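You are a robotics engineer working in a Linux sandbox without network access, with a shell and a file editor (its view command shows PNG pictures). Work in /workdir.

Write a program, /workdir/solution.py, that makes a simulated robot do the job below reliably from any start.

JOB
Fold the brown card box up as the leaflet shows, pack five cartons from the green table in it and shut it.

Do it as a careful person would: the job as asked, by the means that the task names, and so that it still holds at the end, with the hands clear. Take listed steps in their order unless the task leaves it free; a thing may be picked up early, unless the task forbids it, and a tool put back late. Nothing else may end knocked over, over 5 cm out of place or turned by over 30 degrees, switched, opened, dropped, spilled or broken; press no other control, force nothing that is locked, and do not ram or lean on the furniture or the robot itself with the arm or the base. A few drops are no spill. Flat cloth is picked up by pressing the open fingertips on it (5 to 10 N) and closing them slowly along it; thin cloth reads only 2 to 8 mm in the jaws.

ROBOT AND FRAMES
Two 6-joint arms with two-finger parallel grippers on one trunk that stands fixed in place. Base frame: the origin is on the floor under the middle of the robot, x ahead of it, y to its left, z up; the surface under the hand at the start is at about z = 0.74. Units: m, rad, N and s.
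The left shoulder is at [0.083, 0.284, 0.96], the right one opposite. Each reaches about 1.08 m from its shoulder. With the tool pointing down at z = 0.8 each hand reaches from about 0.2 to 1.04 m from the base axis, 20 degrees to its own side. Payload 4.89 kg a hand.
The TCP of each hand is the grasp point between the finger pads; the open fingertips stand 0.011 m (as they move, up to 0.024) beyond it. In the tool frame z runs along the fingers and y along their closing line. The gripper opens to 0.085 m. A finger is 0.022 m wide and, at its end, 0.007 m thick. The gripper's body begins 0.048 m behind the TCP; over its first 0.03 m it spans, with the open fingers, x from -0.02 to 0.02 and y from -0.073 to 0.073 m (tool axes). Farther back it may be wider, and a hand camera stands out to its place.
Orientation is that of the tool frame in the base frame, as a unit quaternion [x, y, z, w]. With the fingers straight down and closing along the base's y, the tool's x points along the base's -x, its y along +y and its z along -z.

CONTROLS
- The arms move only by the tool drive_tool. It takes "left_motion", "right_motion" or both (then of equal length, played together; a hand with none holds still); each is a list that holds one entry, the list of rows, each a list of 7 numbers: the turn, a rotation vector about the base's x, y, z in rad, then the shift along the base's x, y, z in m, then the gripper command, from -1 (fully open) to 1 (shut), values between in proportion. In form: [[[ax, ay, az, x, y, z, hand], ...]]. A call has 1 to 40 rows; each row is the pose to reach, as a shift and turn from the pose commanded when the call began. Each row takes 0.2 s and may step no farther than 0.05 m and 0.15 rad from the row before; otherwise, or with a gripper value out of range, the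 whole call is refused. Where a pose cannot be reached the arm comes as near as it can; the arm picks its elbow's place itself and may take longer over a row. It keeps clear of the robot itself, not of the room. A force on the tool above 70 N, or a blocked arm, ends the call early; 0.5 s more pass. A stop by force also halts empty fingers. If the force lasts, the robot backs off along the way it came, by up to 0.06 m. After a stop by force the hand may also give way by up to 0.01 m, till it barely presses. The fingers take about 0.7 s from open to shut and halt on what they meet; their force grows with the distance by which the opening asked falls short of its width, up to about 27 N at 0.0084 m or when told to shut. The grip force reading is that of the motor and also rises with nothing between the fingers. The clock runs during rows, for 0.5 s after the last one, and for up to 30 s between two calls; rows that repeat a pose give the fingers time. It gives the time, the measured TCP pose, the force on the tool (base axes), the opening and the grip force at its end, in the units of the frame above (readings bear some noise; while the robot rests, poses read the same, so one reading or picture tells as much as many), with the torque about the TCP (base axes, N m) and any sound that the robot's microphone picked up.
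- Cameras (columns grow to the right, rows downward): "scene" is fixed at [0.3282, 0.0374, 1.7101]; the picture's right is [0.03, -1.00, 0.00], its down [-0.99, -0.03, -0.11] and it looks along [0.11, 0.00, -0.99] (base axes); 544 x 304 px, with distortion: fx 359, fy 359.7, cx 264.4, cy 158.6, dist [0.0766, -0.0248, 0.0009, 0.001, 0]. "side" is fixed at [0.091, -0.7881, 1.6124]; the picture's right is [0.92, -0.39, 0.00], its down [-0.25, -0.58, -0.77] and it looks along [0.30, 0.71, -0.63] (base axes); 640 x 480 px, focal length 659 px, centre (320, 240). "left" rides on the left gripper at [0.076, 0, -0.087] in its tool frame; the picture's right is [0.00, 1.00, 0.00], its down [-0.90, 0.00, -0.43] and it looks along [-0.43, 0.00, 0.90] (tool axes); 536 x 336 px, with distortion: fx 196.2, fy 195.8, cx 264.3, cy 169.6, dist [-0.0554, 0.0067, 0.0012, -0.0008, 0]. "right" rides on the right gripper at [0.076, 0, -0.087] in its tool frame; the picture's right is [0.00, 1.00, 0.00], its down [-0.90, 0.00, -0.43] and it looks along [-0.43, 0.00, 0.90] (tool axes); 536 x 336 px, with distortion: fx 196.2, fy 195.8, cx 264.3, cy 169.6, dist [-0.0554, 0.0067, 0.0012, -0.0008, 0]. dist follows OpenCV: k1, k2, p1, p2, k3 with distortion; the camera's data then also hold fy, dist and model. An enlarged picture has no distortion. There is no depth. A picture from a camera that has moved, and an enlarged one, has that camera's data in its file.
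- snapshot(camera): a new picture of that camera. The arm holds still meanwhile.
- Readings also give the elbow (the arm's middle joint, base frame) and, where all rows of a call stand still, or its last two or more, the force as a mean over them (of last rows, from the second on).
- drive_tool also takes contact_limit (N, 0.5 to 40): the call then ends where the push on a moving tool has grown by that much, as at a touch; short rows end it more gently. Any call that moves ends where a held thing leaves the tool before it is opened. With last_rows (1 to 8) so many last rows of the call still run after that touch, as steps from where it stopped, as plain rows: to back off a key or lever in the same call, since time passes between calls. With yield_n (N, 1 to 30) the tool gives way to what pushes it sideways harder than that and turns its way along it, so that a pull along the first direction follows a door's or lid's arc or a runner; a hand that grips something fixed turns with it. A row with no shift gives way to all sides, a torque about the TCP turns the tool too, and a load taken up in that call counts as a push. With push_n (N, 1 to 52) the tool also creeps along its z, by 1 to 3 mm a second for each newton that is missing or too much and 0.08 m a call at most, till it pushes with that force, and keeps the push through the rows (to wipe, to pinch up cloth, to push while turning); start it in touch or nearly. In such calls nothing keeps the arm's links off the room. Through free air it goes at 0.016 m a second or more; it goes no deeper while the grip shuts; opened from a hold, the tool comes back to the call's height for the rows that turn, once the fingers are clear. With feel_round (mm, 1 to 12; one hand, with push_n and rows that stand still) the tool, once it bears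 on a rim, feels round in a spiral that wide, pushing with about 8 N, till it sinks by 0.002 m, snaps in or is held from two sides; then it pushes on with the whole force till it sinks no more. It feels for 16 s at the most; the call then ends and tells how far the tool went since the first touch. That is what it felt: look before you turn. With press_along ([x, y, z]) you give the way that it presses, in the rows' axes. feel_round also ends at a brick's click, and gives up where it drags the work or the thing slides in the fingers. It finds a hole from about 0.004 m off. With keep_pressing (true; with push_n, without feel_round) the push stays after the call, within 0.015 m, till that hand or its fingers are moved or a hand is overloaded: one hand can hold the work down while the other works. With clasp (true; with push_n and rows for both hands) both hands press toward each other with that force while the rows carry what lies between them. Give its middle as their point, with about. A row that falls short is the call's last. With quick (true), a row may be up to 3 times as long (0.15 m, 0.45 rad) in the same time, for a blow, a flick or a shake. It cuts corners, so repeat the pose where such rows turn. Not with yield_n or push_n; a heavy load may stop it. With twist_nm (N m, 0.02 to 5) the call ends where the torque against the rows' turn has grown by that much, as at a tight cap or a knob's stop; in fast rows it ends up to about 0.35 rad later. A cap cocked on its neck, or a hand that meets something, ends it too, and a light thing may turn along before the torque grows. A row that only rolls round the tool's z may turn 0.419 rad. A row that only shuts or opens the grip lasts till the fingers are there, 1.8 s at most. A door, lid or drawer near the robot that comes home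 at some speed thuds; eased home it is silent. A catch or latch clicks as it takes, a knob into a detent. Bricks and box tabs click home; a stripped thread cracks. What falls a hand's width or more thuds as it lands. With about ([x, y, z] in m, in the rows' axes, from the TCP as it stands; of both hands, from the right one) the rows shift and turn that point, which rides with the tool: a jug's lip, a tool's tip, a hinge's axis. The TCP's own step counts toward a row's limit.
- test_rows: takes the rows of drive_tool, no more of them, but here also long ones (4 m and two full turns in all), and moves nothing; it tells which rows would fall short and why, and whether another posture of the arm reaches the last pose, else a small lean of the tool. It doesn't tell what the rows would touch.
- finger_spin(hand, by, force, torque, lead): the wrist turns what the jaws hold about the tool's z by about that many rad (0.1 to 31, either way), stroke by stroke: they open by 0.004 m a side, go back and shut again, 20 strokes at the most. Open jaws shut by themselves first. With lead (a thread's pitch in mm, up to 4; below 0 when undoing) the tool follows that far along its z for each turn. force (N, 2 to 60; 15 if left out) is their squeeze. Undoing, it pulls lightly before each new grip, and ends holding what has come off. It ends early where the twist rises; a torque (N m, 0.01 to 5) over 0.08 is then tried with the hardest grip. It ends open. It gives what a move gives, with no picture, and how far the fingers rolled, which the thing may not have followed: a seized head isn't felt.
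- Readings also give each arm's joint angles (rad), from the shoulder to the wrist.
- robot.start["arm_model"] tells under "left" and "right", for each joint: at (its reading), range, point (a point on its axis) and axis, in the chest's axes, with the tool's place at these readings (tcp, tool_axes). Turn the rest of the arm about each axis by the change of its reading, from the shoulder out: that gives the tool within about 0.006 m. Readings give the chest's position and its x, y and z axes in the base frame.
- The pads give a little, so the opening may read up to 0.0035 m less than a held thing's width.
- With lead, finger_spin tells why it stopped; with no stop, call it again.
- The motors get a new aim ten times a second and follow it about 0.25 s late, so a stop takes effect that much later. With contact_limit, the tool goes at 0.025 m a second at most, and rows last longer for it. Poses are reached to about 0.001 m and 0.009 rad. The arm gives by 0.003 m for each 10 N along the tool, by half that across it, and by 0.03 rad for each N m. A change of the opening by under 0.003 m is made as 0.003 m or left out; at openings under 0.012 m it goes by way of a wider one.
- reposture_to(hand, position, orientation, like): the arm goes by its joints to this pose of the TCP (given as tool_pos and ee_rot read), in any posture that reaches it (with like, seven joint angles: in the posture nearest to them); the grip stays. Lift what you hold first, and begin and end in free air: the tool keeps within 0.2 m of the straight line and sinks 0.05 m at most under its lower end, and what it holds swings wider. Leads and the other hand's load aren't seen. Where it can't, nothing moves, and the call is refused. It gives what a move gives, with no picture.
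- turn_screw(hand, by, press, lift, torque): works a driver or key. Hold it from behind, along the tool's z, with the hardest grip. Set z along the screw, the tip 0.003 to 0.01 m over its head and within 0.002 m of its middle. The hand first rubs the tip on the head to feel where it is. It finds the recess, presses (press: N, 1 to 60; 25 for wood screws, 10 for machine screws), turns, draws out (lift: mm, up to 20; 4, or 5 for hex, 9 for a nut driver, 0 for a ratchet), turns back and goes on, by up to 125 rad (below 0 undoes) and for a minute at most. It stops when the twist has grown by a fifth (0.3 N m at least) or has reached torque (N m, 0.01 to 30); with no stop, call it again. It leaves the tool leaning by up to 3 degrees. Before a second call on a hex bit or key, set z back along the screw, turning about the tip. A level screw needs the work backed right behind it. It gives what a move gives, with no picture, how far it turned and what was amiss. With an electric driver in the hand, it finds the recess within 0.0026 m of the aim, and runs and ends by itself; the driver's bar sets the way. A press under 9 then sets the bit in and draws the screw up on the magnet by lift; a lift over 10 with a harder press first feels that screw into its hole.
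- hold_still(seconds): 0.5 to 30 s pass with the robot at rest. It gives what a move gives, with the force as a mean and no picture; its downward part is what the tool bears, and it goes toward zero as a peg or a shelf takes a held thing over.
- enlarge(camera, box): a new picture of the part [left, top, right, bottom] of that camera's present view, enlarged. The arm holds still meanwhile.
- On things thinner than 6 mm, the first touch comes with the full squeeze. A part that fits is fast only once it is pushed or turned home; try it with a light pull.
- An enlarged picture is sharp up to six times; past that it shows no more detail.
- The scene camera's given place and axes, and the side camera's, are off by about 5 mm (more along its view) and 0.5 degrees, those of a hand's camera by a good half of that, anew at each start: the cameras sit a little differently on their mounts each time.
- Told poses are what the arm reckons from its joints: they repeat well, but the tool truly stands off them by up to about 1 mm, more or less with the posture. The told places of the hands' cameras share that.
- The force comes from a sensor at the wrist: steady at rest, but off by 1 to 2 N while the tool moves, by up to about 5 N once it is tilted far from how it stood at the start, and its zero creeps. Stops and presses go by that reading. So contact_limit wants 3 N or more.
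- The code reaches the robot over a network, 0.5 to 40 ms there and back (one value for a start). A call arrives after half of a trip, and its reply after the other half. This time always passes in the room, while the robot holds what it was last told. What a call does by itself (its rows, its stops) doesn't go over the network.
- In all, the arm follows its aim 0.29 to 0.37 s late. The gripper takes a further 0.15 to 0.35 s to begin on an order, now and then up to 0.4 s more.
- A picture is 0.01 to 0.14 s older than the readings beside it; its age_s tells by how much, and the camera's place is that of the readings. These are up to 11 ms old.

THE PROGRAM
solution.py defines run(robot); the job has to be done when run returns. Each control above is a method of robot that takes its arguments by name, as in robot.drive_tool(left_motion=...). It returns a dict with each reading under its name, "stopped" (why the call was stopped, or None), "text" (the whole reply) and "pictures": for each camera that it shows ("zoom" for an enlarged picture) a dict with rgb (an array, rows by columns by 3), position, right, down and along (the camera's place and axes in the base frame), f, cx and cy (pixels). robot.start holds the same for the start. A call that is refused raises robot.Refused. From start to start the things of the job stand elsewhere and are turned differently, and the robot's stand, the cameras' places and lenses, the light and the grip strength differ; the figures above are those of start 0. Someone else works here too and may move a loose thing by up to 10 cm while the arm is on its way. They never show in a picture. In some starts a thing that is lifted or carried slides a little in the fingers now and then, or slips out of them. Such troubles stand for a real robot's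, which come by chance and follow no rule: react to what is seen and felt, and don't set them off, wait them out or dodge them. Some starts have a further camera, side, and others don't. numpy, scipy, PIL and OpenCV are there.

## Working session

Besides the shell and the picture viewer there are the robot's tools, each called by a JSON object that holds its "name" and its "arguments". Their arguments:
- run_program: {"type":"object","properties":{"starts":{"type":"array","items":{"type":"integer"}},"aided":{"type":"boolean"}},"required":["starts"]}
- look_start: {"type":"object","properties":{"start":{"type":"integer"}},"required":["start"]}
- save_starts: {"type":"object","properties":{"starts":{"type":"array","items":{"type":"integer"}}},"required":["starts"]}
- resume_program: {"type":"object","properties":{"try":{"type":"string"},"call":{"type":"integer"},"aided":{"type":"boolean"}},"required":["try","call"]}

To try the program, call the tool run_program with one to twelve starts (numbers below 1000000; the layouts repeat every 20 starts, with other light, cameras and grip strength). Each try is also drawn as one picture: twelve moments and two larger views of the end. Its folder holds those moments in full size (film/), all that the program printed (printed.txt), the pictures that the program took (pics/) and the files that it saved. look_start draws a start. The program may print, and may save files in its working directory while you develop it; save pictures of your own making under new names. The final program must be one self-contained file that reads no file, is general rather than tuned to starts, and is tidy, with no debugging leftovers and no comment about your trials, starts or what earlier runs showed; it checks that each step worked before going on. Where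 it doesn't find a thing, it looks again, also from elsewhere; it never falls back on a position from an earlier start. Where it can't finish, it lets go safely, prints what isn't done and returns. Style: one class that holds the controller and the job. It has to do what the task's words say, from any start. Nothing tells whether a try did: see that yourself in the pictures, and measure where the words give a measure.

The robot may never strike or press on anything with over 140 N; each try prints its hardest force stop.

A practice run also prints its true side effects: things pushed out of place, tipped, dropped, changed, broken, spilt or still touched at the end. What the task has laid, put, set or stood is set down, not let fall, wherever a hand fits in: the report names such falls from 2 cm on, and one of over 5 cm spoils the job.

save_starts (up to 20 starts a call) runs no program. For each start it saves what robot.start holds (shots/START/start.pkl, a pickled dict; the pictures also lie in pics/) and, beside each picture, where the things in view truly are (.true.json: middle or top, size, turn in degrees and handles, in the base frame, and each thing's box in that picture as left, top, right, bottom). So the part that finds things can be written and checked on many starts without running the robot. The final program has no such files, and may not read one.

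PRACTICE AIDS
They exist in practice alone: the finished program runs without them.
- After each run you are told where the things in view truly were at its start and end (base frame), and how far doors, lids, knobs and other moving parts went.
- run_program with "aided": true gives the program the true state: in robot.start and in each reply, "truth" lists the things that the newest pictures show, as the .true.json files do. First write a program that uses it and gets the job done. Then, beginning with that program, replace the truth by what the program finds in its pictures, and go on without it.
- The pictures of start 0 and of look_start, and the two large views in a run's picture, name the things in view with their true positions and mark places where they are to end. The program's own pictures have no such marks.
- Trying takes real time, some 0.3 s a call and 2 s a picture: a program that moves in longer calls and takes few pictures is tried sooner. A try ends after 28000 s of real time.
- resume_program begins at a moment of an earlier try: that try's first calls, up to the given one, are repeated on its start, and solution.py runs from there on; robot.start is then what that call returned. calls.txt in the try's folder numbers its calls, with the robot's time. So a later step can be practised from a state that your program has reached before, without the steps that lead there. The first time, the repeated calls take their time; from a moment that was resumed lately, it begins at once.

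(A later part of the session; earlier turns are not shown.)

```bash
cd /workdir && for r in 27 36 23 28; do echo "=========== $r"; ./lg 038_start$r | cut -c1-200 | awk '/== shut/{p=1} p' | head -44; done
```

```text
=========== 27
== shut at call 337
   fit v63 ['r', 'l'] share 0.96 moved 1.6 err [-0.3 0.4] 0.13 tilt 0 fw=89 iw=92 lfe=90 llw=94 flap=63 rfe=90 rlw=94 wt=87 (0.2s)
#342 t=865 press:280 |r [1 -46 52] e[0.7 -0.1 11.5] F[-7 -2 33] w0.0
#343 t=866 press:284 |r [1 -46 52] e[2.6 -0.1 11.4] F[-2 -1 33] w0.0
#344 t=869 push_back_up:881 |l [-0 58 112] F[-1 -0 -1] w0.0 |r F[-2 -2 32]
#345 t=873 roll_lid_over:900 |l [-0 86 93] F[-1 0 0] w68.0 |r F[-2 -2 32]
#346 t=877 roll_lid_over:901 |l [-0 33 72] F[-1 1 1] w68.8 |r F[-2 -1 32]
#348 t=879 roll_lid_over:903 |r [-2 -91 72] F[-0 -1 1] w0.0
#349 t=881 roll_lid_over:904 |l [0 27 57] F[-0 -1 2] w68.4
#350 t=883 shut_lid:921 |r [1 -56 85] F[1 -2 3] w0.0
#351 t=887 shut_lid:922 |l F[-0 6 -1] |r [1 -50 72] e[1.0 -3.4 4.1] F[-1 -13 12] w0.0
#352 t=890 shut_lid:924 |l [1 28 52] F[1 7 -1] w69.1 |r [2 -54 63] e[1.8 -3.9 11.3] F[-1 -18 31] w0.0
#353 t=892 shut_lid:925 |r [0 -30 92] F[-0 -2 0] w0.0
#354 t=894 shut_lid:927 |r [1 -30 70] F[-0 -2 2] w0.0
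#355 t=895 shut_lid:928 |l [0 56 111] F[-1 -1 -0] w68.0
#356 t=896 press_lid:933 |r [0 -30 70] F[-0 -1 2] w0.0
#357 t=898 press_lid:934 |r [1 -30 52] e[0.5 -1.7 3.9] F[-0 -7 12] w0.0
#359 t=906 press_lid:937 |r [0 -28 88] F[0 -1 0] w0.0
   fit v64 ['r'] share 0.64 moved 1.1 err [0.0 -0.1] 0.07 tilt 0 bw=52 llw=93 lid=55 flap=-3 rbe=88 rfe=90 rlw=94 rs=90 wt=87 (0.1s)
   measure {'lid': 16.0} err [-0.2 0.2] 0.29 tilt 0 bw=52 lbe=88 llw=93 ls=90 lid=54 rbe=88 rlw=94 wt=87
!! FAILED the lid does not stay shut
   true cartons [64 4 14 -89 0] [-63 4 14 -90 0] [-15 3 14 -88 0] [-38 1 14 -88 0] [24 3 14 -90 0] box [434.0 -41.4 0.0]
   fit v68 ['s'] share 0.00 moved 0.0 err [-2.0 25.4] 0.00 tilt 0 fw=89 iw=92 lfe=90 lid=54 rfe=90 wt=87 (0.0s)
   fit v68 ['l'] share 0.00 moved 0.0 err [6.0 61.4] 32.00 tilt 0 fw=89 iw=92 lfe=90 lid=54 rfe=90 wt=87 (0.0s)
   fit v68 ['r'] share 0.00 moved 153.2 err [3.2 -155.7] 1.64 tilt 0 fw=89 iw=92 lfe=90 lid=54 rfe=90 wt=87 (0.1s)
   true cartons [64 4 14 -89 0] [-63 4 14 -90 0] [-15 3 14 -88 0] [-38 1 14 -88 0] [24 3 14 -90 0] box [434.0 -41.4 0.0]
   fit v71 ['s'] share 0.97 moved 25.4 err [-0.8 -0.0] 0.05 tilt 0 fw=89 iw=92 lfe=90 rfe=90 wt=87 (0.1s)
   cartons edge 216.0 work [441. -40.   0.]
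   fit v73 ['r', 'l'] share 0.31 moved 1.9 err [-0.1 1.8] 0.27 tilt 0 bw=52 fw=89 iw=92 lfe=90 llw=93 lid=54 rlw=94 wt=87 (0.2s)
!! FAILED the box has moved
   true cartons [64 4 14 -89 0] [-63 4 14 -90 0] [-15 3 14 -88 0] [-38 1 14 -88 0] [24 3 14 -90 0] box [434.0 -41.4 0.0]
   fit v76 ['s'] share 0.00 moved 0.0 err [-2.0 25.4] 0.00 tilt 0 fw=89 iw=92 lfe=90 lid=54 rfe=90 wt=87 (0.0s)
   fit v76 ['l'] share 0.00 moved 0.0 err [6.0 61.4] 32.00 tilt 0 fw=89 iw=92 lfe=90 lid=54 rfe=90 wt=87 (0.0s)
   fit v76 ['r'] share 0.00 moved 2.0 err [-0.9 -5.0] 0.82 tilt 0 fw=89 iw=92 lfe=90 lid=54 rfe=90 wt=87 (0.1s)
   true cartons [64 4 14 -89 0] [-63 4 14 -90 0] [-15 3 14 -88 0] [-38 1 14 -88 0] [24 3 14 -90 0] box [434.0 -41.4 0.0]
   fit v79 ['s'] share 0.00 moved 0.0 err [-2.0 25.4] 0.00 tilt 0 fw=89 iw=92 lfe=90 rfe=90 wt=87 (0.0s)
   fit v79 ['l'] share 0.00 moved 0.0 err [254.0 293.4] 28.00 tilt 0 fw=89 iw=92 lfe=90 rfe=90 wt=87 (0.0s)
   fit v79 ['r'] share 0.00 moved 0.0 err [206.0 -222.6] -36.00 tilt 0 fw=89 iw=92 lfe=90 rfe=90 wt=87 (0.0s)
   true cartons [64 4 14 -89 0] [-63 4 14 -90 0] [-15 3 14 -88 0] [-38 1 14 -88 0] [24 3 14 -90 0] box [434.0 -41.4 0.0]
   fit v82 ['s'] share 0.00 moved 0.0 err [-2.0 25.4] 0.00 tilt 0 fw=89 iw=92 lfe=90 rfe=90 wt=87 (0.0s)
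   fit v82 ['l'] share 0.00 moved 0.0 err [-18.0 57.4] -140.00 tilt 0 fw=89 iw=92 lfe=90 rfe=90 wt=87 (0.0s)
   fit v82 ['r'] share 0.02 moved 0.0 err [-2.0 1.4] 0.00 tilt 0 fw=89 iw=92 lfe=90 rfe=90 wt=87 (0.0s)
!! FAILED the box is not to be seen
   true cartons [64 4 14 -89 0] [-63 4 14 -90 0] [-15 3 14 -88 0] [-38 1 14 -88 0] [24 3 14 -90 0] box [434.0 -41.4 0.0]
=========== 36
== shut at call 346
   fit v64 ['r', 'l'] share 0.97 moved 0.8 err [-0.2 0.3] -0.60 tilt 0 fw=89 iw=92 lfe=90 llw=97 flap=63 rfe=90 rlw=97 wt=87 (0.2s)
#351 t=903 press:280 |r [0 -45 52] e[0.1 0.5 11.8] F[-7 -1 32] w0.0
#352 t=904 press:284 |r [0 -45 52] e[2.1 0.8 11.8] F[-1 0 32] w0.0
#353 t=908 push_back_up:881 |l [-0 60 112] F[-1 2 0] w0.0 |r F[-1 0 32]
#354 t=912 roll_lid_over:900 |l [1 87 93] F[-0 1 0] w68.8 |r F[-0 0 32]
#355 t=916 roll_lid_over:901 |l [0 34 73] e[0.3 1.4 0.5] F[0 3 2] w69.6 |r F[-1 -0 32]
#357 t=919 roll_lid_over:903 |r [-2 -91 72] F[0 1 0] w0.0
#358 t=921 roll_lid_over:904 |l [1 29 57] F[-0 -0 2] w69.2
#359 t=923 shut_lid:921 |r [0 -55 85] F[-1 -1 2] w0.0
#360 t=927 shut_lid:922 |l F[0 7 -1] |r [1 -49 72] e[0.4 -3.2 4.1] F[-1 -11 11] w0.0
#361 t=930 shut_lid:924 |l [1 29 53] e[1.1 2.5 0.5] F[1 7 2] w69.6 |r [2 -54 63] e[2.2 -3.7 11.3] F[-1 -14 28] w0.0
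#362 t=932 shut_lid:925 |r [0 -62 83] e[0.3 -32.3 -8.9] F[-0 0 0] w0.0 STOP stopped in row 4 (left hand): the held thing left the tool; the commanded pose is now the measured one
#363 t=933 shut_lid:925 |l [0 26 52] F[0 1 1] w67.7 |r [0 -30 92] F[0 0 1] w0.0
#364 t=935 shut_lid:927 |r [0 -31 70] F[-0 0 2] w0.0
#365 t=936 shut_lid:928 |l [-1 56 112] F[-1 0 -0] w67.3
#366 t=937 press_lid:933 |r [0 -30 70] F[-1 1 2] w0.0
#367 t=939 press_lid:934 |r [0 -29 53] e[0.2 -0.6 5.0] F[-3 -2 13] w0.0
#369 t=947 press_lid:937 |r [-0 -28 88] F[-0 1 0] w0.0
   fit v65 ['r'] share 0.53 moved 0.1 err [0.3 0.2] 0.02 tilt 0 bw=52 llw=96 lid=54 flap=11 rbe=88 rfe=90 rlw=96 rs=90 wt=87 (0.1s)
!! FAILED the box has moved
   true cartons [25 6 14 89 0] [64 6 14 -90 0] [-38 4 14 88 0] [-63 3 14 -90 0] [-14 7 14 87 0] box [491.0 -42.0 0.0]
   fit v68 ['s'] share 0.70 moved 0.4 err [0.6 25.8] -0.19 tilt 0 fw=89 iw=92 lfe=90 rfe=90 wt=87 (0.1s)
   cartons edge 308.0 work [500. -40.   0.]
   fit v69 ['l'] share 0.00 moved 67.4 err [4.6 99.5] -1.64 tilt 0 bw=64 iw=92 lbe=89 lfe=90 llw=96 ls=90 lid=62 flap=13 wt=87 (0.1s)
!! FAILED the box has moved
   true cartons [25 6 14 90 0] [64 6 14 -89 0] [-38 4 14 88 0] [-62 4 14 90 0] [-14 8 14 87 0] box [490.6 -48.7 0.1]
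   fit v72 ['s'] share 0.62 moved 1.8 err [0.5 24.5] -0.25 tilt 0 fw=89 iw=92 lfe=90 ls=90 rfe=90 wt=87 (0.1s)
   cartons edge 308.0 work [500. -40.   0.]
#388 t=990 press_lid:933 |r [0 -30 70] F[-0 0 1] w0.0
#389 t=992 press_lid:934 |r [0 -29 48] F[-0 0 1] w0.0
#391 t=1000 press_lid:937 |r [0 -28 88] F[-0 0 0] w0.0
   fit v73 ['r'] share 0.00 moved 2.5 err [0.6 26.9] -0.81 tilt 0 bw=40 lbe=88 llw=96 lid=43 flap=13 rbe=89 rlw=96 rs=90 wt=87 (0.1s)
!! FAILED the box has moved
   true cartons [25 6 14 90 0] [64 6 14 -89 0] [-38 4 14 88 0] [-62 4 14 90 0] [-14 8 14 87 0] box [490.6 -48.7 0.1]
   fit v76 ['s'] share 0.59 moved 3.3 err [0.8 41.7] 0.80 tilt 0 fw=89 iw=92 lfe=90 llw=96 ls=90 lid=41 flap=13 rfe=90 wt=87 (0.1s)
   fit v76 ['l'] share 0.00 moved 0.0 err [3.2 32.6] -3.13 tilt 0 fw=89 iw=92 lfe=90 llw=96 ls=90 lid=41 flap=13 rfe=90 wt=87 (0.0s)
   fit v76 ['r'] share 0.25 moved 1.9 err [-1.1 -0.3] 1.03 tilt 0 fw=89 iw=92 lfe=90 llw=96 ls=90 lid=41 flap=13 rfe=90 wt=87 (0.1s)
   true cartons [25 6 14 90 0] [64 6 14 -89 0] [-39 4 14 88 0] [-63 4 14 90 0] [-14 8 14 87 0] box [490.7 -48.7 0.1]
   fit v79 ['s'] share 0.58 moved 3.1 err [1.1 42.0] 0.46 tilt 0 fw=89 iw=92 lfe=90 lid=41 flap=13 rfe=90 rlw=96 wt=87 (0.1s)
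   fit v79 ['l'] share 0.00 moved 0.0 err [288.3 341.6] -147.11 tilt 0 fw=89 iw=92 lfe=90 lid=41 flap=13 rfe=90 rlw=96 wt=87 (0.0s)
   fit v79 ['r'] share 0.07 moved 9.8 err [-0.9 -12.7] -178.98 tilt 0 fw=89 iw=92 lfe=90 lid=41 flap=13 rfe=90 rlw=96 wt=87 (0.1s)
   true cartons [25 6 14 90 0] [64 6 14 -89 0] [-38 4 14 88 0] [-62 4 14 90 0] [-14 8 14 87 0] box [490.6 -48.7 0.1]
   fit v82 ['s'] share 0.58 moved 3.3 err [0.6 41.6] 0.84 tilt 0 fw=89 iw=92 lfe=90 llw=96 ls=90 flap=13 wt=87 (0.1s)
=========== 23
== shut at call 331
   fit v62 ['l', 'r'] share 0.97 moved 0.2 err [0.2 0.3] -0.40 tilt 0 fw=89 iw=93 lfe=90 llw=96 flap=64 rfe=90 rlw=90 wt=86 (0.2s)
#336 t=857 press:280 |l [-1 -46 51] e[-0.5 0.1 11.0] F[6 -2 27] w0.0
#337 t=858 press:284 |l [-1 -46 51] e[-2.0 0.4 11.0] F[-0 -1 26] w0.0
#338 t=861 push_back_up:881 |l F[-0 -1 26] |r [-1 59 113] F[2 1 -0] w0.0
#339 t=864 roll_lid_over:900 |l F[-1 -1 26] |r [-0 86 93] F[2 1 -0] w67.9
#340 t=868 roll_lid_over:901 |l F[-0 -1 26] |r [-1 33 73] F[3 2 1] w68.4
#341 t=870 release:287<roll_lid_over |l [2 -47 62] F[1 -4 -2] w0.0 |r F[3 3 4]
#342 t=871 roll_lid_over:903 |l [2 -91 72] F[-0 -0 -1] w0.0
#343 t=873 roll_lid_over:904 |r [-0 28 57] F[1 1 1] w67.9
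#344 t=875 shut_lid:921 |l [0 -56 85] F[-0 -1 2] w0.0
#345 t=879 shut_lid:922 |l [-1 -50 72] e[-0.6 -3.2 4.1] F[1 -12 11] w0.0 |r F[3 7 -2]
#346 t=882 shut_lid:924 |l [-2 -54 61] e[-1.8 -3.5 8.9] F[1 -14 20] w0.0 |r [-1 28 54] e[-0.8 1.6 1.5] F[2 6 0] w68.9
#347 t=883 shut_lid:925 |l [-0 -62 92] e[-0.2 -31.9 -0.1] F[0 -0 -1] w0.0 STOP stopped in row 5 (right hand): the held thing left the tool; the commanded pose is now the measured one
#348 t=884 shut_lid:925 |l [0 -30 92] F[0 -0 -1] w0.0 |r [-1 26 53] F[2 -0 0] w67.9
#349 t=886 shut_lid:927 |l [-0 -30 71] F[0 -2 1] w0.0
#350 t=887 shut_lid:928 |r [0 56 112] F[2 -0 -1] w67.7
#351 t=888 press_lid:933 |l [-0 -29 71] F[-0 -1 1] w0.0
#352 t=890 press_lid:934 |l [-1 -29 52] e[-0.9 -1.3 4.4] F[1 -2 10] w0.0
#354 t=898 press_lid:937 |l [0 -28 88] F[-0 0 -0] w0.0
   fit v63 ['l'] share 0.58 moved 2.8 err [-0.1 -0.1] -0.24 tilt 0 bw=52 lbe=88 lfe=90 llw=95 ls=90 lid=54 flap=19 rlw=90 wt=93 (0.1s)
   measure {'lid': 16.0} err [-0.0 0.0] -0.12 tilt 0 bw=52 lbe=88 llw=95 lid=54 flap=20 rbe=89 rlw=90 rs=90 wt=93
!! FAILED the lid does not stay shut
   true cartons [-16 6 14 -89 0] [-39 2 14 -88 0] [-63 5 14 -89 0] [23 3 14 89 0] [62 2 14 90 0] box [527.0 37.7 -3.1]
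   fit v67 ['s'] share 0.96 moved 30.0 err [1.5 -0.2] -0.10 tilt 0 fw=89 iw=86 lfe=90 rfe=90 wt=93 (0.1s)
   cartons edge 356.0 work [536.          40.           3.14159265]
   fit v69 ['l', 'r'] share 0.48 moved 0.4 err [0.8 -0.3] -0.11 tilt 0 bw=52 fw=89 iw=86 llw=95 lid=54 flap=20 rfe=90 rlw=90 wt=93 (0.2s)
!! FAILED the box has moved
   true cartons [-16 6 14 -89 0] [-39 2 14 -88 0] [-63 5 14 -89 0] [23 3 14 89 0] [62 2 14 90 0] box [527.0 37.7 -3.1]
   fit v72 ['s'] share 0.95 moved 26.2 err [1.4 -0.4] -0.00 tilt 0 fw=89 iw=86 rfe=90 wt=93 (0.1s)
   cartons edge 356.0 work [536.          40.           3.14159265]
   fit v74 ['l', 'r'] share 0.56 moved 0.5 err [0.7 -0.8] -0.09 tilt 0 bw=52 fw=89 iw=86 llw=95 lid=54 flap=20 rfe=90 rlw=90 wt=93 (0.2s)
#380 t=950 press:280 |l [-1 -46 50] e[-1.1 -0.5 10.1] F[6 -1 24] w0.0
#381 t=951 press:284 |l [-1 -47 50] e[-2.7 -0.5 10.1] F[-1 -1 24] w0.0
#382 t=952 push_back_up:881 |l F[-0 -0 24] |r [-1 59 113] F[2 0 -1] w0.0
#383 t=956 roll_lid_over:900 |l F[-0 -1 24] |r [0 86 94] F[2 -0 -0] w67.9
#384 t=961 roll_lid_over:901 |l F[-1 -1 23] |r [-1 35 78] e[-0.5 2.2 5.9] F[2 3 8] w69.6
#386 t=963 roll_lid_over:903 |l [1 -91 72] F[-0 -1 -1] w0.0
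#387 t=966 roll_lid_over:904 |r [-1 27 59] e[-1.1 -0.4 2.7] F[2 -0 4] w67.9
#388 t=967 shut_lid:921 |l [-0 -61 83] e[-0.4 -4.8 -1.5] F[-1 -14 -0] w0.0 |r F[5 15 7]
#389 t=972 shut_lid:922 |l [-0 -48 65] e[-0.1 -1.5 -2.4] F[-0 -5 -0] w0.0 |r F[3 5 10]
#390 t=974 shut_lid:924 |l [-0 -51 56] e[-0.1 -0.4 4.3] F[-0 -3 -1] w0.0 |r [-1 27 56] e[-0.8 1.7 3.3] F[2 1 1] w67.9 STOP stopped in row 8 (right hand): the held thing left the tool; the commanded po
#391 t=976 shut_lid:924 |l [0 -50 53] F[-1 -4 -0] w0.0 |r [-1 27 54] e[-1.2 0.6 1.6] F[1 2 3] w68.4
#392 t=978 shut_lid:925 |l [-0 -29 93] F[-0 -0 -0] w0.0
=========== 28
== shut at call 335
   fit v63 ['l', 'r'] share 0.97 moved 0.6 err [0.2 -0.0] -0.66 tilt 0 fw=89 iw=92 lfe=90 llw=96 flap=64 rfe=90 rlw=96 wt=87 (0.2s)
#340 t=884 press:280 |l [-0 -46 51] e[-0.1 0.1 11.2] F[6 -1 28] w0.0
#341 t=885 press:284 |l [-0 -46 51] e[-2.0 0.3 11.2] F[0 -2 27] w0.0
#342 t=888 push_back_up:881 |l F[0 -1 27] |r [1 59 112] F[-0 2 1] w0.0
#343 t=892 roll_lid_over:900 |l F[0 -2 27] |r [0 86 93] F[1 1 1] w68.4
#344 t=896 roll_lid_over:901 |l F[0 -2 27] |r [1 33 73] F[0 2 1] w69.3
#345 t=897 release:287<roll_lid_over |l [2 -47 61] F[-0 -3 -3] w0.0 |r F[2 3 5]
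#346 t=898 roll_lid_over:903 |l [2 -91 72] F[-1 -2 -1] w0.0
#347 t=901 roll_lid_over:904 |r [-0 28 58] F[2 1 3] w68.9
#348 t=902 shut_lid:921 |l [-0 -55 85] F[-1 -2 1] w0.0
#349 t=907 shut_lid:922 |l [-1 -48 68] e[-0.6 -1.9 0.2] F[0 -6 2] w0.0 |r F[1 5 0]
#350 t=909 shut_lid:924 |l [-1 -51 53] F[0 -5 1] w0.0 |r [-0 27 52] F[-1 3 3] w69.3
#351 t=912 shut_lid:925 |l [-0 -30 92] F[-0 -1 -1] w0.0
#352 t=913 shut_lid:927 |l [-0 -30 70] F[1 -0 1] w0.0
#353 t=914 shut_lid:928 |r [0 56 112] F[-0 0 1] w68.4
#354 t=916 press_lid:933 |l [-0 -30 70] F[1 -1 0] w0.0
#355 t=918 press_lid:934 |l [-0 -28 48] F[-0 0 1] w0.0
#357 t=926 press_lid:937 |l [0 -28 87] F[-0 -0 -1] w0.0
   fit v64 ['l'] share 0.86 moved 2.4 err [-0.7 -0.4] 0.09 tilt 0 bw=87 iw=92 lbe=89 lfe=90 llw=94 ls=90 lid=94 flap=85 wt=87 (0.1s)
   measure {'lid': 92.0} err [-0.6 -0.4] 0.15 tilt 0 bw=87 lbe=89 llw=94 ls=90 lid=94 rbe=89 rlw=95 rs=90 wt=87
```

```bash
cd /workdir && ./lg 038_start35 | cut -c1-200 | head -20; ./lg 038_start26 | cut -c1-420 | awk '/== pack/{p=1} p' | head -50
```

```text
== calibrate at call 0
   true cartons [115 247 11 -51 0] [-192 -54 11 -74 0] [270 146 11 65 0] [-296 217 11 84 0] [-202 106 11 -64 0] box [346.6 -17.8 -1.8]
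   fit v3 ['s'] share 0.67 moved 3.5 err [9.4 4.1] 0.07 tilt 0  (0.1s)
   fit v9 ['s', 'l', 'l', 'l', 'r', 'r', 'r'] share 0.88 moved 10.7 err [-0.7 0.1] 0.14 tilt 0  (1.2s)
   mounts [-1.7 -0.6 0.1][0.41 -0.29 -0.02] [1.9 -0.7 1.5][0.10 -0.13 -0.12] [-1.4 1.7 9.0][0.30 -0.03 -0.19] table 740.0
!! FAILED the views of the blank disagree
   true cartons [115 247 11 -51 0] [-192 -54 11 -74 0] [270 146 11 65 0] [-296 217 11 84 0] [-202 106 11 -64 0] box [346.6 -17.8 -1.8]
   fit v12 ['s'] share 0.67 moved 3.5 err [9.3 4.1] 0.07 tilt 0  (0.1s)
   fit v18 ['s', 'l', 'l', 'l', 'r', 'r', 'r'] share 0.88 moved 10.7 err [-0.7 0.1] 0.08 tilt 0  (1.2s)
   mounts [-1.8 -0.5 0.0][0.41 -0.29 0.03] [2.1 -0.9 1.6][0.05 -0.18 -0.08] [-1.2 1.6 9.0][0.26 -0.05 -0.15] table 740.0
!! FAILED the views of the blank disagree
   true cartons [115 247 11 -51 0] [-192 -54 11 -74 0] [270 146 11 65 0] [-296 217 11 84 0] [-202 106 11 -64 0] box [346.6 -17.8 -1.8]
   fit v21 ['s'] share 0.68 moved 3.5 err [9.4 4.1] 0.07 tilt 0  (0.1s)
   fit v27 ['s', 'l', 'l', 'l', 'r', 'r', 'r'] share 0.87 moved 10.8 err [-0.7 0.1] 0.06 tilt 0  (1.2s)
   mounts [-2.0 -0.7 0.2][0.41 -0.27 0.04] [1.8 -1.0 1.6][0.07 -0.17 -0.04] [-1.5 1.6 9.0][0.27 -0.03 -0.11] table 740.0
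!! FAILED the views of the blank disagree
   true cartons [115 247 11 -51 0] [-192 -54 11 -74 0] [270 146 11 65 0] [-296 217 11 84 0] [-202 106 11 -64 0] box [346.6 -17.8 -1.8]
   fit v30 ['s'] share 0.66 moved 3.4 err [9.3 4.1] 0.06 tilt 0  (0.1s)
   fit v36 ['s', 'l', 'l', 'l', 'r', 'r', 'r'] share 0.88 moved 10.7 err [-0.7 0.1] 0.13 tilt 0  (1.2s)
   mounts [-1.8 -0.6 0.2][0.41 -0.29 -0.03] [2.1 -0.7 1.5][0.08 -0.18 -0.10] [-1.5 1.7 8.9][0.26 0.01 -0.17] table 740.0
== pack at call 265
   carton v46 score 0.80 at [560 -292] moved [2.0 0.0] err [0.0 0.0] 0 z 0.751 tilt 0
#270 t=736 grip_carton:955 |r [-102 332 10] F[2 1 0] w22.8
#271 t=742 pack_carton:1029 |r [-62 4 66] F[1 1 -0] w22.8
   fit v47 ['r'] share 0.92 moved 1.0 err [-0.6 0.9] -0.62 tilt 0 bw=45 fw=89 iw=92 lbe=88 lfe=90 llw=96 ls=90 wt=87 (0.1s)
   shift v48 -1.5 [4 339 11 -0 0] [-62 5 14 90 0] [-98 -274 11 19 0] [-68 -350 11 -18 0] [149 -292 11 21 0]
   carton v49 score 0.68 at [552 314] moved [2.0 0.0] err [0.0 0.0] 1 z 0.751 tilt 0
#282 t=761 grip_carton:955 |l [-94 -277 10] F[-0 -1 -0] w22.8
#283 t=766 pack_carton:1029 |l [-24 4 65] F[-0 -1 -1] w22.8
   fit v50 ['l'] share 0.83 moved 0.9 err [-0.1 0.1] 0.19 tilt 0 bw=45 fw=89 iw=92 lbe=88 lfe=90 ls=90 rbe=89 wt=87 (0.1s)
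   shift v51 0.0 [4 339 11 -0 0] [-63 5 14 90 0] [-25 4 14 90 0] [-68 -350 11 -18 0] [149 -292 11 21 0]
   carton v52 score 0.78 at [453 -299] moved [-1.0 -1.0] err [1.0 1.0] -2 z 0.751 tilt 0
#294 t=784 grip_carton:955 |r [5 338 10] F[2 1 -0] w22.8
#295 t=792 pack_carton:1029 |r [14 4 65] F[1 1 0] w22.8
   fit v53 ['r'] share 0.77 moved 0.8 err [-0.4 -0.8] 0.36 tilt 0 bw=45 fw=89 iw=92 lbe=88 lfe=90 rbe=89 rfe=90 rs=90 wt=87 (0.1s)
   shift v54 -0.5 [0 3 14 -89 0] [-63 5 14 90 0] [-39 4 14 88 0] [-67 -350 11 -18 0] [150 -292 11 21 0]
   carton v55 score 0.65 at [306 331] moved [0.0 1.0] err [0.9 -0.4] 1 z 0.751 tilt 0
#306 t=808 descend:272<grip_carton |l [148 -293 42] e[0.4 -0.8 32.5] F[-0 -1 -0] w46.0 TXT left hand out of reach, approached as far as the arm can: row 5 (row 5: the arm would meet the robot's body; short by 0.013 m and 0.0 rad)
!! FAILED a pose is out of reach
   true cartons [0 3 14 -89 0] [-63 5 14 -90 0] [-39 4 14 88 0] [-67 -350 11 -18 0] [150 -292 11 21 0] box [455.0 39.0 -3.1]
   fit v58 ['s'] share 0.97 moved 0.6 err [-0.6 -0.5] 0.24 tilt 0 fw=89 iw=92 lfe=90 llw=96 flap=64 rlw=97 wt=87 (0.1s)
   cartons [520 390] [306 330] edge 212.0 work [461.          40.           3.14159265]
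   carton v59 score 0.63 at [306 331] moved [0.0 1.0] err [0.9 -0.4] 1 z 0.751 tilt 0
#316 t=824 descend:272<grip_carton |l [149 -292 42] e[0.3 -0.0 32.5] F[-0 -0 -0] w46.0 TXT left hand out of reach, approached as far as the arm can: row 5 (row 5: the arm would meet the robot's body; short by 0.013 m and 0.0 rad)
!! FAILED a pose is out of reach
   true cartons [0 3 14 -89 0] [-63 5 14 -90 0] [-39 4 14 88 0] [-67 -350 11 -18 0] [150 -292 11 21 0] box [455.0 39.0 -3.1]
   fit v62 ['s'] share 0.97 moved 0.8 err [-0.4 -0.5] 0.25 tilt 0 fw=89 iw=92 lfe=90 llw=96 flap=64 rlw=97 wt=87 (0.1s)
   cartons [522 390] [306 330] edge 212.0 work [461.          40.           3.14159265]
   carton v63 score 0.64 at [306 331] moved [0.0 1.0] err [0.9 -0.3] -1 z 0.751 tilt 0
#326 t=839 descend:272<grip_carton |l [148 -292 44] e[0.0 0.2 34.0] F[-0 -0 0] w46.0 TXT left hand out of reach, approached as far as the arm can: row 4 (row 4: the arm would meet the robot's body; short by 0.004 m and 0.0 rad)
!! FAILED a pose is out of reach
   true cartons [0 3 14 -89 0] [-63 5 14 -90 0] [-39 4 14 88 0] [-67 -350 11 -18 0] [150 -292 11 21 0] box [455.0 39.0 -3.1]
   fit v66 ['s'] share 0.97 moved 0.6 err [-0.7 -0.5] 0.20 tilt 0 fw=89 iw=92 lfe=90 llw=96 flap=64 rlw=97 wt=87 (0.1s)
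   cartons [522 390] [306 330] edge 212.0 work [461.          40.           3.14159265]
   carton v67 score 0.63 at [305 331] moved [-1.0 1.0] err [0.0 0.0] 1 z 0.751 tilt 0
#336 t=854 descend:272<grip_carton |l [149 -292 45] e[-0.3 0.0 35.1] F[-0 -1 -0] w46.0 TXT left hand out of reach, approached as far as the arm can: row 4 (row 4: the arm would meet the robot's body; short by 0.005 m and 0.0 rad)
!! FAILED a pose is out of reach
```

```bash
cd /workdir && for r in 26 27 36 23 28; do echo "=========== $r"; ./lg 038_start$r | cut -c1-230 | awk '/== shut/{p=1} !p' | grep -v '^#.*[^P]$' | grep -v 'fit v' | head -70; ./lg 038_start$r | awk '/== shut/{p=1} !p' | grep STOP | cut -c1-200; done
```

```text
=========== 26
== calibrate at call 0
   true cartons [-288 192 11 14 0] [232 -77 11 69 0] [-184 114 11 49 0] [130 -277 11 30 0] [54 -250 11 67 0] box [402.1 107.2 2.3]
   mounts [0.1 0.2 -1.9][-0.10 0.26 -0.28] [-0.2 0.1 -0.7][-0.19 0.10 0.15] [-0.2 2.9 -1.1][-0.18 0.33 0.17] table 740.0
   mounts [0.1 0.2 -1.9][-0.10 0.26 -0.28] [-0.2 0.1 -0.8][-0.19 0.10 0.14] [-0.2 2.9 -1.2][-0.18 0.33 0.17] table 740.12
== arrange at call 23
   true cartons [-288 193 11 14 0] [231 -77 11 69 0] [-184 115 11 49 0] [129 -277 11 30 0] [54 -250 11 67 0] box [402.3 107.3 2.3]
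   cartons [522 390] [306 330] [452 -234] [550 314] [438 -106] edge 212.0 work None
   carton v14 score 0.82 at [452 -236] moved [0.0 -2.0] err [0.8 0.6] 0 z 0.751 tilt 0
   carton v15 score 0.79 at [440 -106] moved [2.0 0.0] err [0.0 0.0] -1 z 0.751 tilt 0
== sides at call 45
   measure {('side', 1): 89.0, ('side', -1): 89.0} err [0.2 -1.3] 0.01 tilt 0 lbe=-20 lfe=-20 ls=89 rbe=-21 rs=89
== arrange at call 88
   true cartons [-337 233 11 48 0] [-403 148 11 48 0] [53 -252 11 67 0] [129 -280 11 30 0] [231 -79 11 69 0] box [400.3 106.3 2.3]
   cartons [520 390] [306 330] [454 -298] [550 314] [558 -292] edge 212.0 work [461.          40.           3.14159265]
== ears at call 100
   measure {('ear', 1, -1): 78.0, ('ear', 1, 1): 87.0, ('ear', -1, -1): 78.0, ('ear', -1, 1): 87.0} err [0.0 -1.3] -0.13 tilt 0 lbe=88 lfe=78 ls=84 rbe=89 rfe=78 rs=83
== front at call 133
   measure {'front': 90.0} err [0.2 -0.6] 0.16 tilt 0 fw=89 iw=92 lbe=88 lfe=90 ls=90 rbe=88 wt=87
== lid_panels at call 172
   measure {('wing', 1): 98.0, ('wing', -1): 97.0, 'flap': 67.0} err [-0.1 -0.4] 0.12 tilt 0 fw=89 iw=92 lbe=88 lfe=90 llw=96 ls=90 rbe=88 wt=87
== back at call 233
   measure {'back': 23.0} err [-0.2 -0.1] 0.24 tilt 0 bw=24 iw=92 lbe=88 lfe=90 llw=96 ls=90 flap=58 wt=87
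   measure {'back': 47.0} err [-0.4 -0.1] 0.23 tilt 0 bw=45 lbe=88 lfe=90 llw=96 ls=90 flap=64 rlw=97 wt=87
== pack at call 265
   carton v46 score 0.80 at [560 -292] moved [2.0 0.0] err [0.0 0.0] 0 z 0.751 tilt 0
   shift v48 -1.5 [4 339 11 -0 0] [-62 5 14 90 0] [-98 -274 11 19 0] [-68 -350 11 -18 0] [149 -292 11 21 0]
   carton v49 score 0.68 at [552 314] moved [2.0 0.0] err [0.0 0.0] 1 z 0.751 tilt 0
   shift v51 0.0 [4 339 11 -0 0] [-63 5 14 90 0] [-25 4 14 90 0] [-68 -350 11 -18 0] [149 -292 11 21 0]
   carton v52 score 0.78 at [453 -299] moved [-1.0 -1.0] err [1.0 1.0] -2 z 0.751 tilt 0
   shift v54 -0.5 [0 3 14 -89 0] [-63 5 14 90 0] [-39 4 14 88 0] [-67 -350 11 -18 0] [150 -292 11 21 0]
   carton v55 score 0.65 at [306 331] moved [0.0 1.0] err [0.9 -0.4] 1 z 0.751 tilt 0
!! FAILED a pose is out of reach
   true cartons [0 3 14 -89 0] [-63 5 14 -90 0] [-39 4 14 88 0] [-67 -350 11 -18 0] [150 -292 11 21 0] box [455.0 39.0 -3.1]
   cartons [520 390] [306 330] edge 212.0 work [461.          40.           3.14159265]
   carton v59 score 0.63 at [306 331] moved [0.0 1.0] err [0.9 -0.4] 1 z 0.751 tilt 0
!! FAILED a pose is out of reach
   true cartons [0 3 14 -89 0] [-63 5 14 -90 0] [-39 4 14 88 0] [-67 -350 11 -18 0] [150 -292 11 21 0] box [455.0 39.0 -3.1]
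   cartons [522 390] [306 330] edge 212.0 work [461.          40.           3.14159265]
   carton v63 score 0.64 at [306 331] moved [0.0 1.0] err [0.9 -0.3] -1 z 0.751 tilt 0
!! FAILED a pose is out of reach
   true cartons [0 3 14 -89 0] [-63 5 14 -90 0] [-39 4 14 88 0] [-67 -350 11 -18 0] [150 -292 11 21 0] box [455.0 39.0 -3.1]
   cartons [522 390] [306 330] edge 212.0 work [461.          40.           3.14159265]
   carton v67 score 0.63 at [305 331] moved [-1.0 1.0] err [0.0 0.0] 1 z 0.751 tilt 0
!! FAILED a pose is out of reach
#22 t=55 feel_table:569 |l [-0 0 3] e[-0.2 0.1 21.1] F[-0 -0 1] w0.0 STOP stopped in row 13 (left hand): the force on the tool changed by as much as was asked; the commanded pose now lies on the row's
=========== 27
== calibrate at call 0
   true cartons [328 13 11 43 0] [180 12 11 83 0] [-286 171 11 38 0] [-156 198 11 44 0] [-215 26 11 38 0] box [440.4 -5.3 -1.3]
   mounts [-1.0 3.7 0.0][-0.12 -0.05 0.08] [3.4 0.3 2.7][0.14 -0.08 -0.31] [0.9 0.0 6.8][-0.21 0.21 -0.18] table 740.0
   mounts [-1.0 3.7 0.2][-0.12 -0.05 0.08] [3.4 0.3 2.9][0.15 -0.08 -0.31] [0.9 -0.0 6.9][-0.21 0.21 -0.18] table 739.82
== arrange at call 23
   true cartons [328 13 11 43 0] [180 12 11 83 0] [-286 171 11 38 0] [-156 198 11 44 0] [-215 26 11 38 0] box [440.4 -5.3 -1.3]
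   cartons [548 -316] [404 210] [506 -176] [584 204] [520 320] edge 216.0 work None
   carton v14 score 0.81 at [403 209] moved [-1.0 -1.0] err [-1.4 0.3] 1 z 0.751 tilt 0
   carton v15 score 0.80 at [585 202] moved [1.0 -2.0] err [-0.5 0.9] -1 z 0.751 tilt 0
   carton v16 score 0.84 at [504 -174] moved [-2.0 2.0] err [1.0 -0.2] 0 z 0.751 tilt 0
== sides at call 54
   measure {('side', 1): 90.0, ('side', -1): 89.0} err [0.1 -0.4] -0.03 tilt 0 lbe=-24 lfe=-24 ls=88 rbe=-16 rs=88
== arrange at call 97
   true cartons [-312 34 11 73 0] [-217 255 11 73 0] [292 -81 11 73 0] [-285 173 11 38 0] [330 16 11 43 0] box [437.3 -4.7 -1.3]
   cartons [380 304] [548 -316] [442 -308] [520 320] [618 276] edge 216.0 work [441. -40.   0.]
== ears at call 109
   measure {('ear', 1, -1): 78.0, ('ear', 1, 1): 87.0, ('ear', -1, -1): 78.0, ('ear', -1, 1): 87.0} err [0.1 0.1] -0.01 tilt 0 lbe=88 lfe=78 ls=84 rbe=88 rfe=79 rs=83
== front at call 142
   measure {'front': 90.0} err [-0.1 0.2] 0.01 tilt 0 fw=89 iw=92 lbe=88 rbe=88 rfe=90 rs=90 wt=87
== lid_panels at call 180
   measure {('wing', 1): 96.0, ('wing', -1): 95.0, 'flap': 67.0} err [0.1 0.0] 0.11 tilt 0 fw=89 iw=92 lbe=88 rbe=88 rfe=90 rlw=94 rs=90 wt=87
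== back at call 243
   measure {'back': 23.0} err [0.4 0.2] 0.18 tilt 0 bw=23 iw=92 flap=59 rbe=88 rfe=90 rlw=94 rs=90 wt=87
   measure {'back': 47.0} err [0.3 0.4] 0.03 tilt 0 bw=45 llw=94 flap=63 rbe=88 rfe=90 rlw=94 rs=90 wt=87
== pack at call 275
   carton v47 score 0.82 at [621 276] moved [3.0 0.0] err [1.0 0.0] 0 z 0.751 tilt 0
   shift v49 1.0 [-52 347 11 -0 0] [-62 5 14 90 0] [8 -265 11 -0 0] [90 360 11 -35 0] [112 -274 11 -30 0]
   carton v50 score 0.81 at [521 319] moved [1.0 -1.0] err [-1.4 0.2] -1 z 0.751 tilt 0
   shift v52 -1.0 [-52 347 11 -0 0] [-63 5 14 90 0] [8 -265 11 -0 0] [-25 3 14 90 0] [112 -274 11 -30 0]
   carton v53 score 0.81 at [443 -308] moved [1.0 0.0] err [0.0 0.0] 0 z 0.751 tilt 0
   shift v55 0.0 [-52 347 11 -0 0] [-63 5 14 90 0] [0 4 14 90 0] [-38 2 14 -88 0] [113 -273 11 -30 0]
   carton v56 score 0.83 at [547 -316] moved [-1.0 0.0] err [0.0 0.0] 0 z 0.751 tilt 0
   shift v58 -0.5 [-52 347 11 -0 0] [-63 5 14 90 0] [-15 4 14 -88 0] [-38 2 14 -88 0] [23 4 14 90 0]
   carton v59 score 0.78 at [380 304] moved [0.0 0.0] err [-1.0 0.0] 0 z 0.751 tilt 0
   shift v61 -1.5 [63 4 14 -89 0] [-63 5 14 90 0] [-15 4 14 -88 0] [-38 2 14 -88 0] [23 4 14 90 0]
#22 t=54 feel_table:569 |r [-0 0 3] e[-0.1 0.2 20.7] F[0 0 2] w0.0 STOP stopped in row 13 (right hand): the force on the tool changed by as much as was asked; the commanded pose now lies on the row's 
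=========== 36
== calibrate at call 0
   true cartons [-105 348 11 2 0] [58 -260 11 58 0] [-80 277 11 11 0] [-251 98 11 37 0] [202 -70 11 21 0] box [567.2 55.1 -0.5]
   mounts [-10.1 8.8 -4.2][0.38 0.20 0.17] [0.7 3.2 1.1][0.05 -0.07 0.03] [2.1 -1.3 -3.2][-0.15 0.04 0.03] table 740.0
   mounts [-10.4 8.6 -4.0][0.37 0.21 0.17] [0.7 3.1 1.3][0.05 -0.07 0.03] [2.1 -1.4 -3.0][-0.15 0.04 0.03] table 739.72
== arrange at call 23
   true cartons [-105 348 11 2 0] [58 -260 11 58 0] [-80 277 11 11 0] [-251 98 11 37 0] [202 -70 11 21 0] box [567.2 55.1 -0.5]
   cartons [388 256] [622 338] [630 412] [714 -98] [500 -202] edge 308.0 work None
   carton v14 score 0.69 at [621 338] moved [-1.0 0.0] err [0.0 0.0] 0 z 0.751 tilt 0
   carton v15 score 0.74 at [388 256] moved [0.0 0.0] err [1.0 -0.2] 0 z 0.751 tilt 0
   carton v16 score 0.83 at [502 -202] moved [2.0 0.0] err [0.5 0.8] 1 z 0.751 tilt 0
   carton v17 score 0.84 at [716 -98] moved [2.0 0.0] err [-0.1 1.0] 0 z 0.751 tilt 0
== sides at call 63
   measure {('side', 1): 89.0, ('side', -1): 91.0} err [0.1 -0.3] -0.00 tilt 0 lbe=-18 ls=88 rbe=-13 rfe=-13 rs=87
== arrange at call 107
   true cartons [-172 278 11 27 0] [-265 141 11 27 0] [100 -338 11 27 0] [258 -108 11 27 0] [-103 350 11 2 0] box [563.2 54.2 -0.5]
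   cartons [390 300] [538 380] [630 412] [498 -292] [744 -160] edge 308.0 work [500. -40.   0.]
== ears at call 119
   measure {('ear', 1, -1): 78.0, ('ear', 1, 1): 87.0, ('ear', -1, -1): 78.0, ('ear', -1, 1): 87.0} err [-0.2 -0.3] -0.07 tilt 0 lbe=88 lfe=79 ls=83 rbe=89 rfe=79 rs=82
== front at call 152
   measure {'front': 91.0} err [0.2 -0.2] -0.02 tilt 0 fw=89 iw=92 lbe=88 rbe=89 rfe=90 rs=90 wt=87
== lid_panels at call 190
   measure {('wing', 1): 100.0, ('wing', -1): 98.0, 'flap': 68.0} err [0.1 0.3] 0.04 tilt 0 fw=89 iw=92 lbe=88 rbe=88 rfe=90 rlw=97 rs=90 wt=87
== back at call 252
   measure {'back': 22.0} err [0.0 0.9] -0.34 tilt 0 bw=23 iw=92 flap=60 rbe=88 rfe=90 rlw=97 rs=90 wt=87
   measure {'back': 46.0} err [0.2 0.5] -0.21 tilt 0 bw=44 llw=97 flap=63 rbe=89 rfe=90 rlw=97 rs=90 wt=87
== pack at call 284
   carton v48 score 0.76 at [745 -158] moved [1.0 2.0] err [1.0 1.0] 2 z 0.751 tilt 0
   shift v50 -0.5 [42 422 11 0 0] [-103 341 11 0 0] [9 -250 11 0 0] [-62 2 14 -90 0] [136 456 11 -25 0]
   carton v51 score 0.80 at [500 -291] moved [2.0 1.0] err [1.0 1.0] 0 z 0.751 tilt 0
   shift v53 -0.5 [42 422 11 0 0] [-103 341 11 0 0] [-25 4 14 -90 0] [-63 2 14 -90 0] [136 456 11 -25 0]
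   carton v54 score 0.69 at [630 412] moved [0.0 0.0] err [0.4 -0.9] 1 z 0.751 tilt 0
   shift v56 -0.0 [42 422 11 0 0] [-103 341 11 0 0] [-38 4 14 88 0] [-63 3 14 -90 0] [0 5 14 89 0]
   carton v57 score 0.64 at [537 380] moved [-1.0 0.0] err [1.0 0.0] 0 z 0.751 tilt 0
   shift v59 2.5 [24 5 14 89 0] [-103 341 11 0 0] [-39 4 14 88 0] [-63 3 14 -90 0] [-14 7 14 86 0]
   carton v60 score 0.67 at [391 300] moved [1.0 0.0] err [0.0 0.0] 0 z 0.751 tilt 0
   shift v62 1.0 [24 5 14 89 0] [63 5 14 -90 0] [-39 4 14 88 0] [-63 3 14 -90 0] [-14 7 14 86 0]
#22 t=56 feel_table:569 |l [0 -0 3] e[0.0 -0.3 20.6] F[0 -0 2] w0.0 STOP stopped in row 13 (left hand): the force on the tool changed by as much as was asked; the commanded pose now lies on the row's 
=========== 23
== calibrate at call 0
   true cartons [-231 -100 11 27 0] [296 -151 11 25 0] [-258 -30 11 58 0] [63 -243 11 67 0] [187 -326 11 37 0] box [561.2 -43.1 2.1]
   mounts [1.5 1.9 4.0][-0.28 0.28 -0.13] [1.3 4.8 2.5][-0.19 -0.23 0.12] [2.1 1.8 5.3][-0.08 0.00 0.05] table 740.0
   mounts [1.5 1.9 4.1][-0.28 0.28 -0.13] [1.3 4.8 2.6][-0.19 -0.23 0.12] [2.1 1.8 5.4][-0.08 0.00 0.05] table 739.92
== arrange at call 23
   true cartons [-231 -100 11 27 0] [296 -151 11 25 0] [-258 -30 11 58 0] [63 -243 11 67 0] [187 -326 11 37 0] box [561.2 -43.1 2.1]
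   cartons [732 290] [524 288] [730 142] [768 -182] [724 -242] edge 356.0 work None
   carton v14 score 0.84 at [771 -182] moved [3.0 0.0] err [0.0 0.0] 0 z 0.751 tilt 0
   carton v15 score 0.80 at [730 143] moved [0.0 1.0] err [-0.8 1.2] 0 z 0.751 tilt 0
== sides at call 45
   measure {('side', 1): 89.0, ('side', -1): 89.0} err [0.8 -0.3] 0.09 tilt 0 lbe=-21 lfe=-21 ls=89 rbe=-21 rs=88
== arrange at call 88
   true cartons [-326 -1 11 57 0] [237 -243 11 57 0] [-260 -33 11 58 0] [185 -328 11 37 0] [294 -153 11 25 0] box [558.3 -43.0 2.1]
   cartons [524 288] [734 290] [732 -316] [632 288] [728 -244] edge 356.0 work [536.          40.           3.14159265]
== ears at call 100
   measure {('ear', 1, -1): 78.0, ('ear', 1, 1): 87.0, ('ear', -1, -1): 78.0, ('ear', -1, 1): 87.0} err [0.4 -0.6] -0.06 tilt 0 lbe=88 lfe=78 ls=84 rbe=89 rfe=79 rs=84
== front at call 133
   measure {'front': 90.0} err [0.4 -0.2] 0.18 tilt 0 fw=89 iw=93 lbe=88 lfe=90 ls=90 rbe=89 wt=86
== lid_panels at call 172
   measure {('wing', 1): 92.0, ('wing', -1): 97.0, 'flap': 66.0} err [0.0 -0.6] -0.23 tilt 0 fw=89 iw=93 lbe=88 lfe=90 llw=96 ls=90 rbe=89 wt=86
== back at call 237
   measure {'back': 23.0} err [-0.1 -0.5] -0.27 tilt 0 bw=23 iw=93 lbe=88 lfe=90 llw=96 ls=90 flap=58 wt=86
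   measure {'back': 48.0} err [-0.0 -0.2] -0.11 tilt 0 bw=45 lbe=88 lfe=90 llw=96 ls=90 flap=64 rlw=90 wt=86
== pack at call 269
   carton v46 score 0.83 at [726 -243] moved [-2.0 1.0] err [-1.0 0.0] 1 z 0.751 tilt 0
   shift v48 -0.5 [-204 360 11 -1 0] [-111 -246 11 -1 0] [-62 5 14 -90 0] [-211 -247 11 -21 0] [-5 -246 11 -33 0]
   carton v49 score 0.79 at [633 289] moved [1.0 1.0] err [0.0 1.0] 0 z 0.751 tilt 0
   shift v51 -0.5 [-204 360 11 -1 0] [-24 3 14 -90 0] [-62 5 14 -90 0] [-211 -247 11 -21 0] [-5 -246 11 -33 0]
   carton v52 score 0.78 at [737 -315] moved [5.0 1.0] err [1.0 1.0] 2 z 0.751 tilt 0
   shift v54 2.5 [0 7 14 90 0] [-38 3 14 -87 0] [-63 5 14 -89 0] [-211 -247 11 -21 0] [-5 -246 11 -33 0]
   carton v55 score 0.80 at [733 292] moved [-1.0 2.0] err [-0.3 0.9] 0 z 0.751 tilt 0
   shift v57 0.0 [-16 6 14 -88 0] [-39 3 14 -88 0] [-63 5 14 -89 0] [23 4 14 89 0] [-5 -246 11 -33 0]
   carton v58 score 0.81 at [528 287] moved [4.0 -1.0] err [0.8 0.5] 0 z 0.751 tilt 0
   shift v60 -0.5 [-16 6 14 -88 0] [-39 3 14 -88 0] [-63 5 14 -89 0] [23 4 14 89 0] [62 3 14 90 0]
#22 t=54 feel_table:569 |r [-0 1 3] e[-0.2 0.6 20.8] F[-0 0 1] w0.0 STOP stopped in row 13 (right hand): the force on the tool changed by as much as was asked; the commanded pose now lies on the row's
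=========== 28
== calibrate at call 0
   true cartons [-233 138 11 51 0] [-297 284 11 64 0] [143 -139 11 52 0] [138 -221 11 35 0] [-28 -213 11 67 0] box [507.1 9.6 2.6]
   mounts [-0.1 -0.8 -6.6][0.80 0.13 0.13] [1.3 -3.1 5.4][0.20 0.20 0.01] [-2.0 2.3 0.8][-0.22 -0.23 -0.14] table 740.0
   mounts [-0.1 -0.8 -6.8][0.80 0.13 0.13] [1.3 -3.0 5.2][0.20 0.20 0.01] [-1.9 2.4 0.6][-0.22 -0.23 -0.14] table 740.22
== arrange at call 23
   true cartons [-233 138 11 51 0] [-297 284 11 64 0] [143 -139 11 52 0] [138 -221 11 35 0] [-28 -213 11 67 0] box [507.1 9.6 2.6]
   cartons [612 -388] [504 270] [456 202] [644 176] [630 -230] edge 300.0 work None
   carton v14 score 0.81 at [634 -229] moved [4.0 1.0] err [1.3 0.6] -1 z 0.751 tilt 0
   carton v15 score 0.82 at [459 203] moved [3.0 1.0] err [0.9 -0.3] 0 z 0.751 tilt 0
   carton v16 score 0.82 at [644 177] moved [0.0 1.0] err [1.4 0.3] -1 z 0.751 tilt 0
== sides at call 54
   measure {('side', 1): 90.0, ('side', -1): 89.0} err [0.0 -1.0] -0.04 tilt 0 lbe=-13 lfe=-13 ls=87 rbe=-20 rs=88
== arrange at call 96
   true cartons [-267 161 11 32 0] [234 -187 11 32 0] [-45 -290 11 32 0] [135 -222 11 35 0] [-299 283 11 64 0] box [504.1 9.6 2.6]
   cartons [612 -388] [404 292] [504 270] [694 234] [644 -270] edge 300.0 work [500.          40.           3.14159265]
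== ears at call 108
   measure {('ear', 1, -1): 78.0, ('ear', 1, 1): 87.0, ('ear', -1, -1): 78.0, ('ear', -1, 1): 87.0} err [0.1 -0.6] -0.03 tilt 0 lbe=88 lfe=78 ls=81 rbe=89 rfe=79 rs=84
== front at call 141
   measure {'front': 90.0} err [-0.3 -0.6] -0.01 tilt 0 fw=89 iw=92 lbe=88 lfe=90 ls=90 rbe=88 wt=87
== lid_panels at call 179
   measure {('wing', 1): 98.0, ('wing', -1): 98.0, 'flap': 67.0} err [-0.4 -0.4] 0.05 tilt 0 fw=89 iw=92 lbe=88 lfe=90 llw=96 ls=90 rbe=88 wt=87
== back at call 241
   measure {'back': 23.0} err [-0.7 -0.1] 0.30 tilt 0 bw=23 iw=92 lbe=88 lfe=90 llw=96 ls=90 flap=58 wt=87
   measure {'back': 47.0} err [-0.6 -0.2] -0.18 tilt 0 bw=44 lbe=88 lfe=90 llw=96 ls=90 flap=64 rlw=96 wt=87
== pack at call 273
   carton v47 score 0.77 at [648 -267] moved [4.0 3.0] err [1.0 1.0] 2 z 0.751 tilt 0
   shift v49 1.0 [-63 5 14 89 0] [86 -251 11 -1 0] [-206 -187 11 -1 0] [-17 -228 11 2 0] [-113 432 11 31 0]
   carton v50 score 0.79 at [696 233] moved [2.0 -1.0] err [1.0 1.0] 0 z 0.751 tilt 0
   shift v52 -1.0 [-63 5 14 89 0] [86 -251 11 -1 0] [-24 3 14 89 0] [-17 -228 11 2 0] [-113 432 11 31 0]
   carton v53 score 0.80 at [506 271] moved [2.0 1.0] err [0.1 1.0] 1 z 0.751 tilt 0
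   shift v55 -0.5 [-63 5 14 89 0] [86 -251 11 -1 0] [-39 4 14 87 0] [-1 3 14 89 0] [-113 432 11 31 0]
   carton v56 score 0.83 at [403 292] moved [-1.0 0.0] err [0.0 0.0] 0 z 0.751 tilt 0
   shift v58 0.5 [-63 5 14 89 0] [24 4 14 89 0] [-39 4 14 87 0] [-15 5 14 85 0] [-112 432 11 31 0]
   carton v59 score 0.81 at [610 -388] moved [-2.0 0.0] err [0.0 0.0] 0 z 0.751 tilt 0
   shift v61 -0.5 [-63 5 14 89 0] [23 4 14 89 0] [-39 4 14 87 0] [-15 5 14 85 0] [62 4 14 89 0]
#22 t=55 feel_table:569 |l [0 0 3] e[0.2 0.3 21.1] F[-0 -1 0] w0.0 STOP stopped in row 13 (left hand): the force on the tool changed by as much as was asked; the commanded pose now lies on the row's l
```

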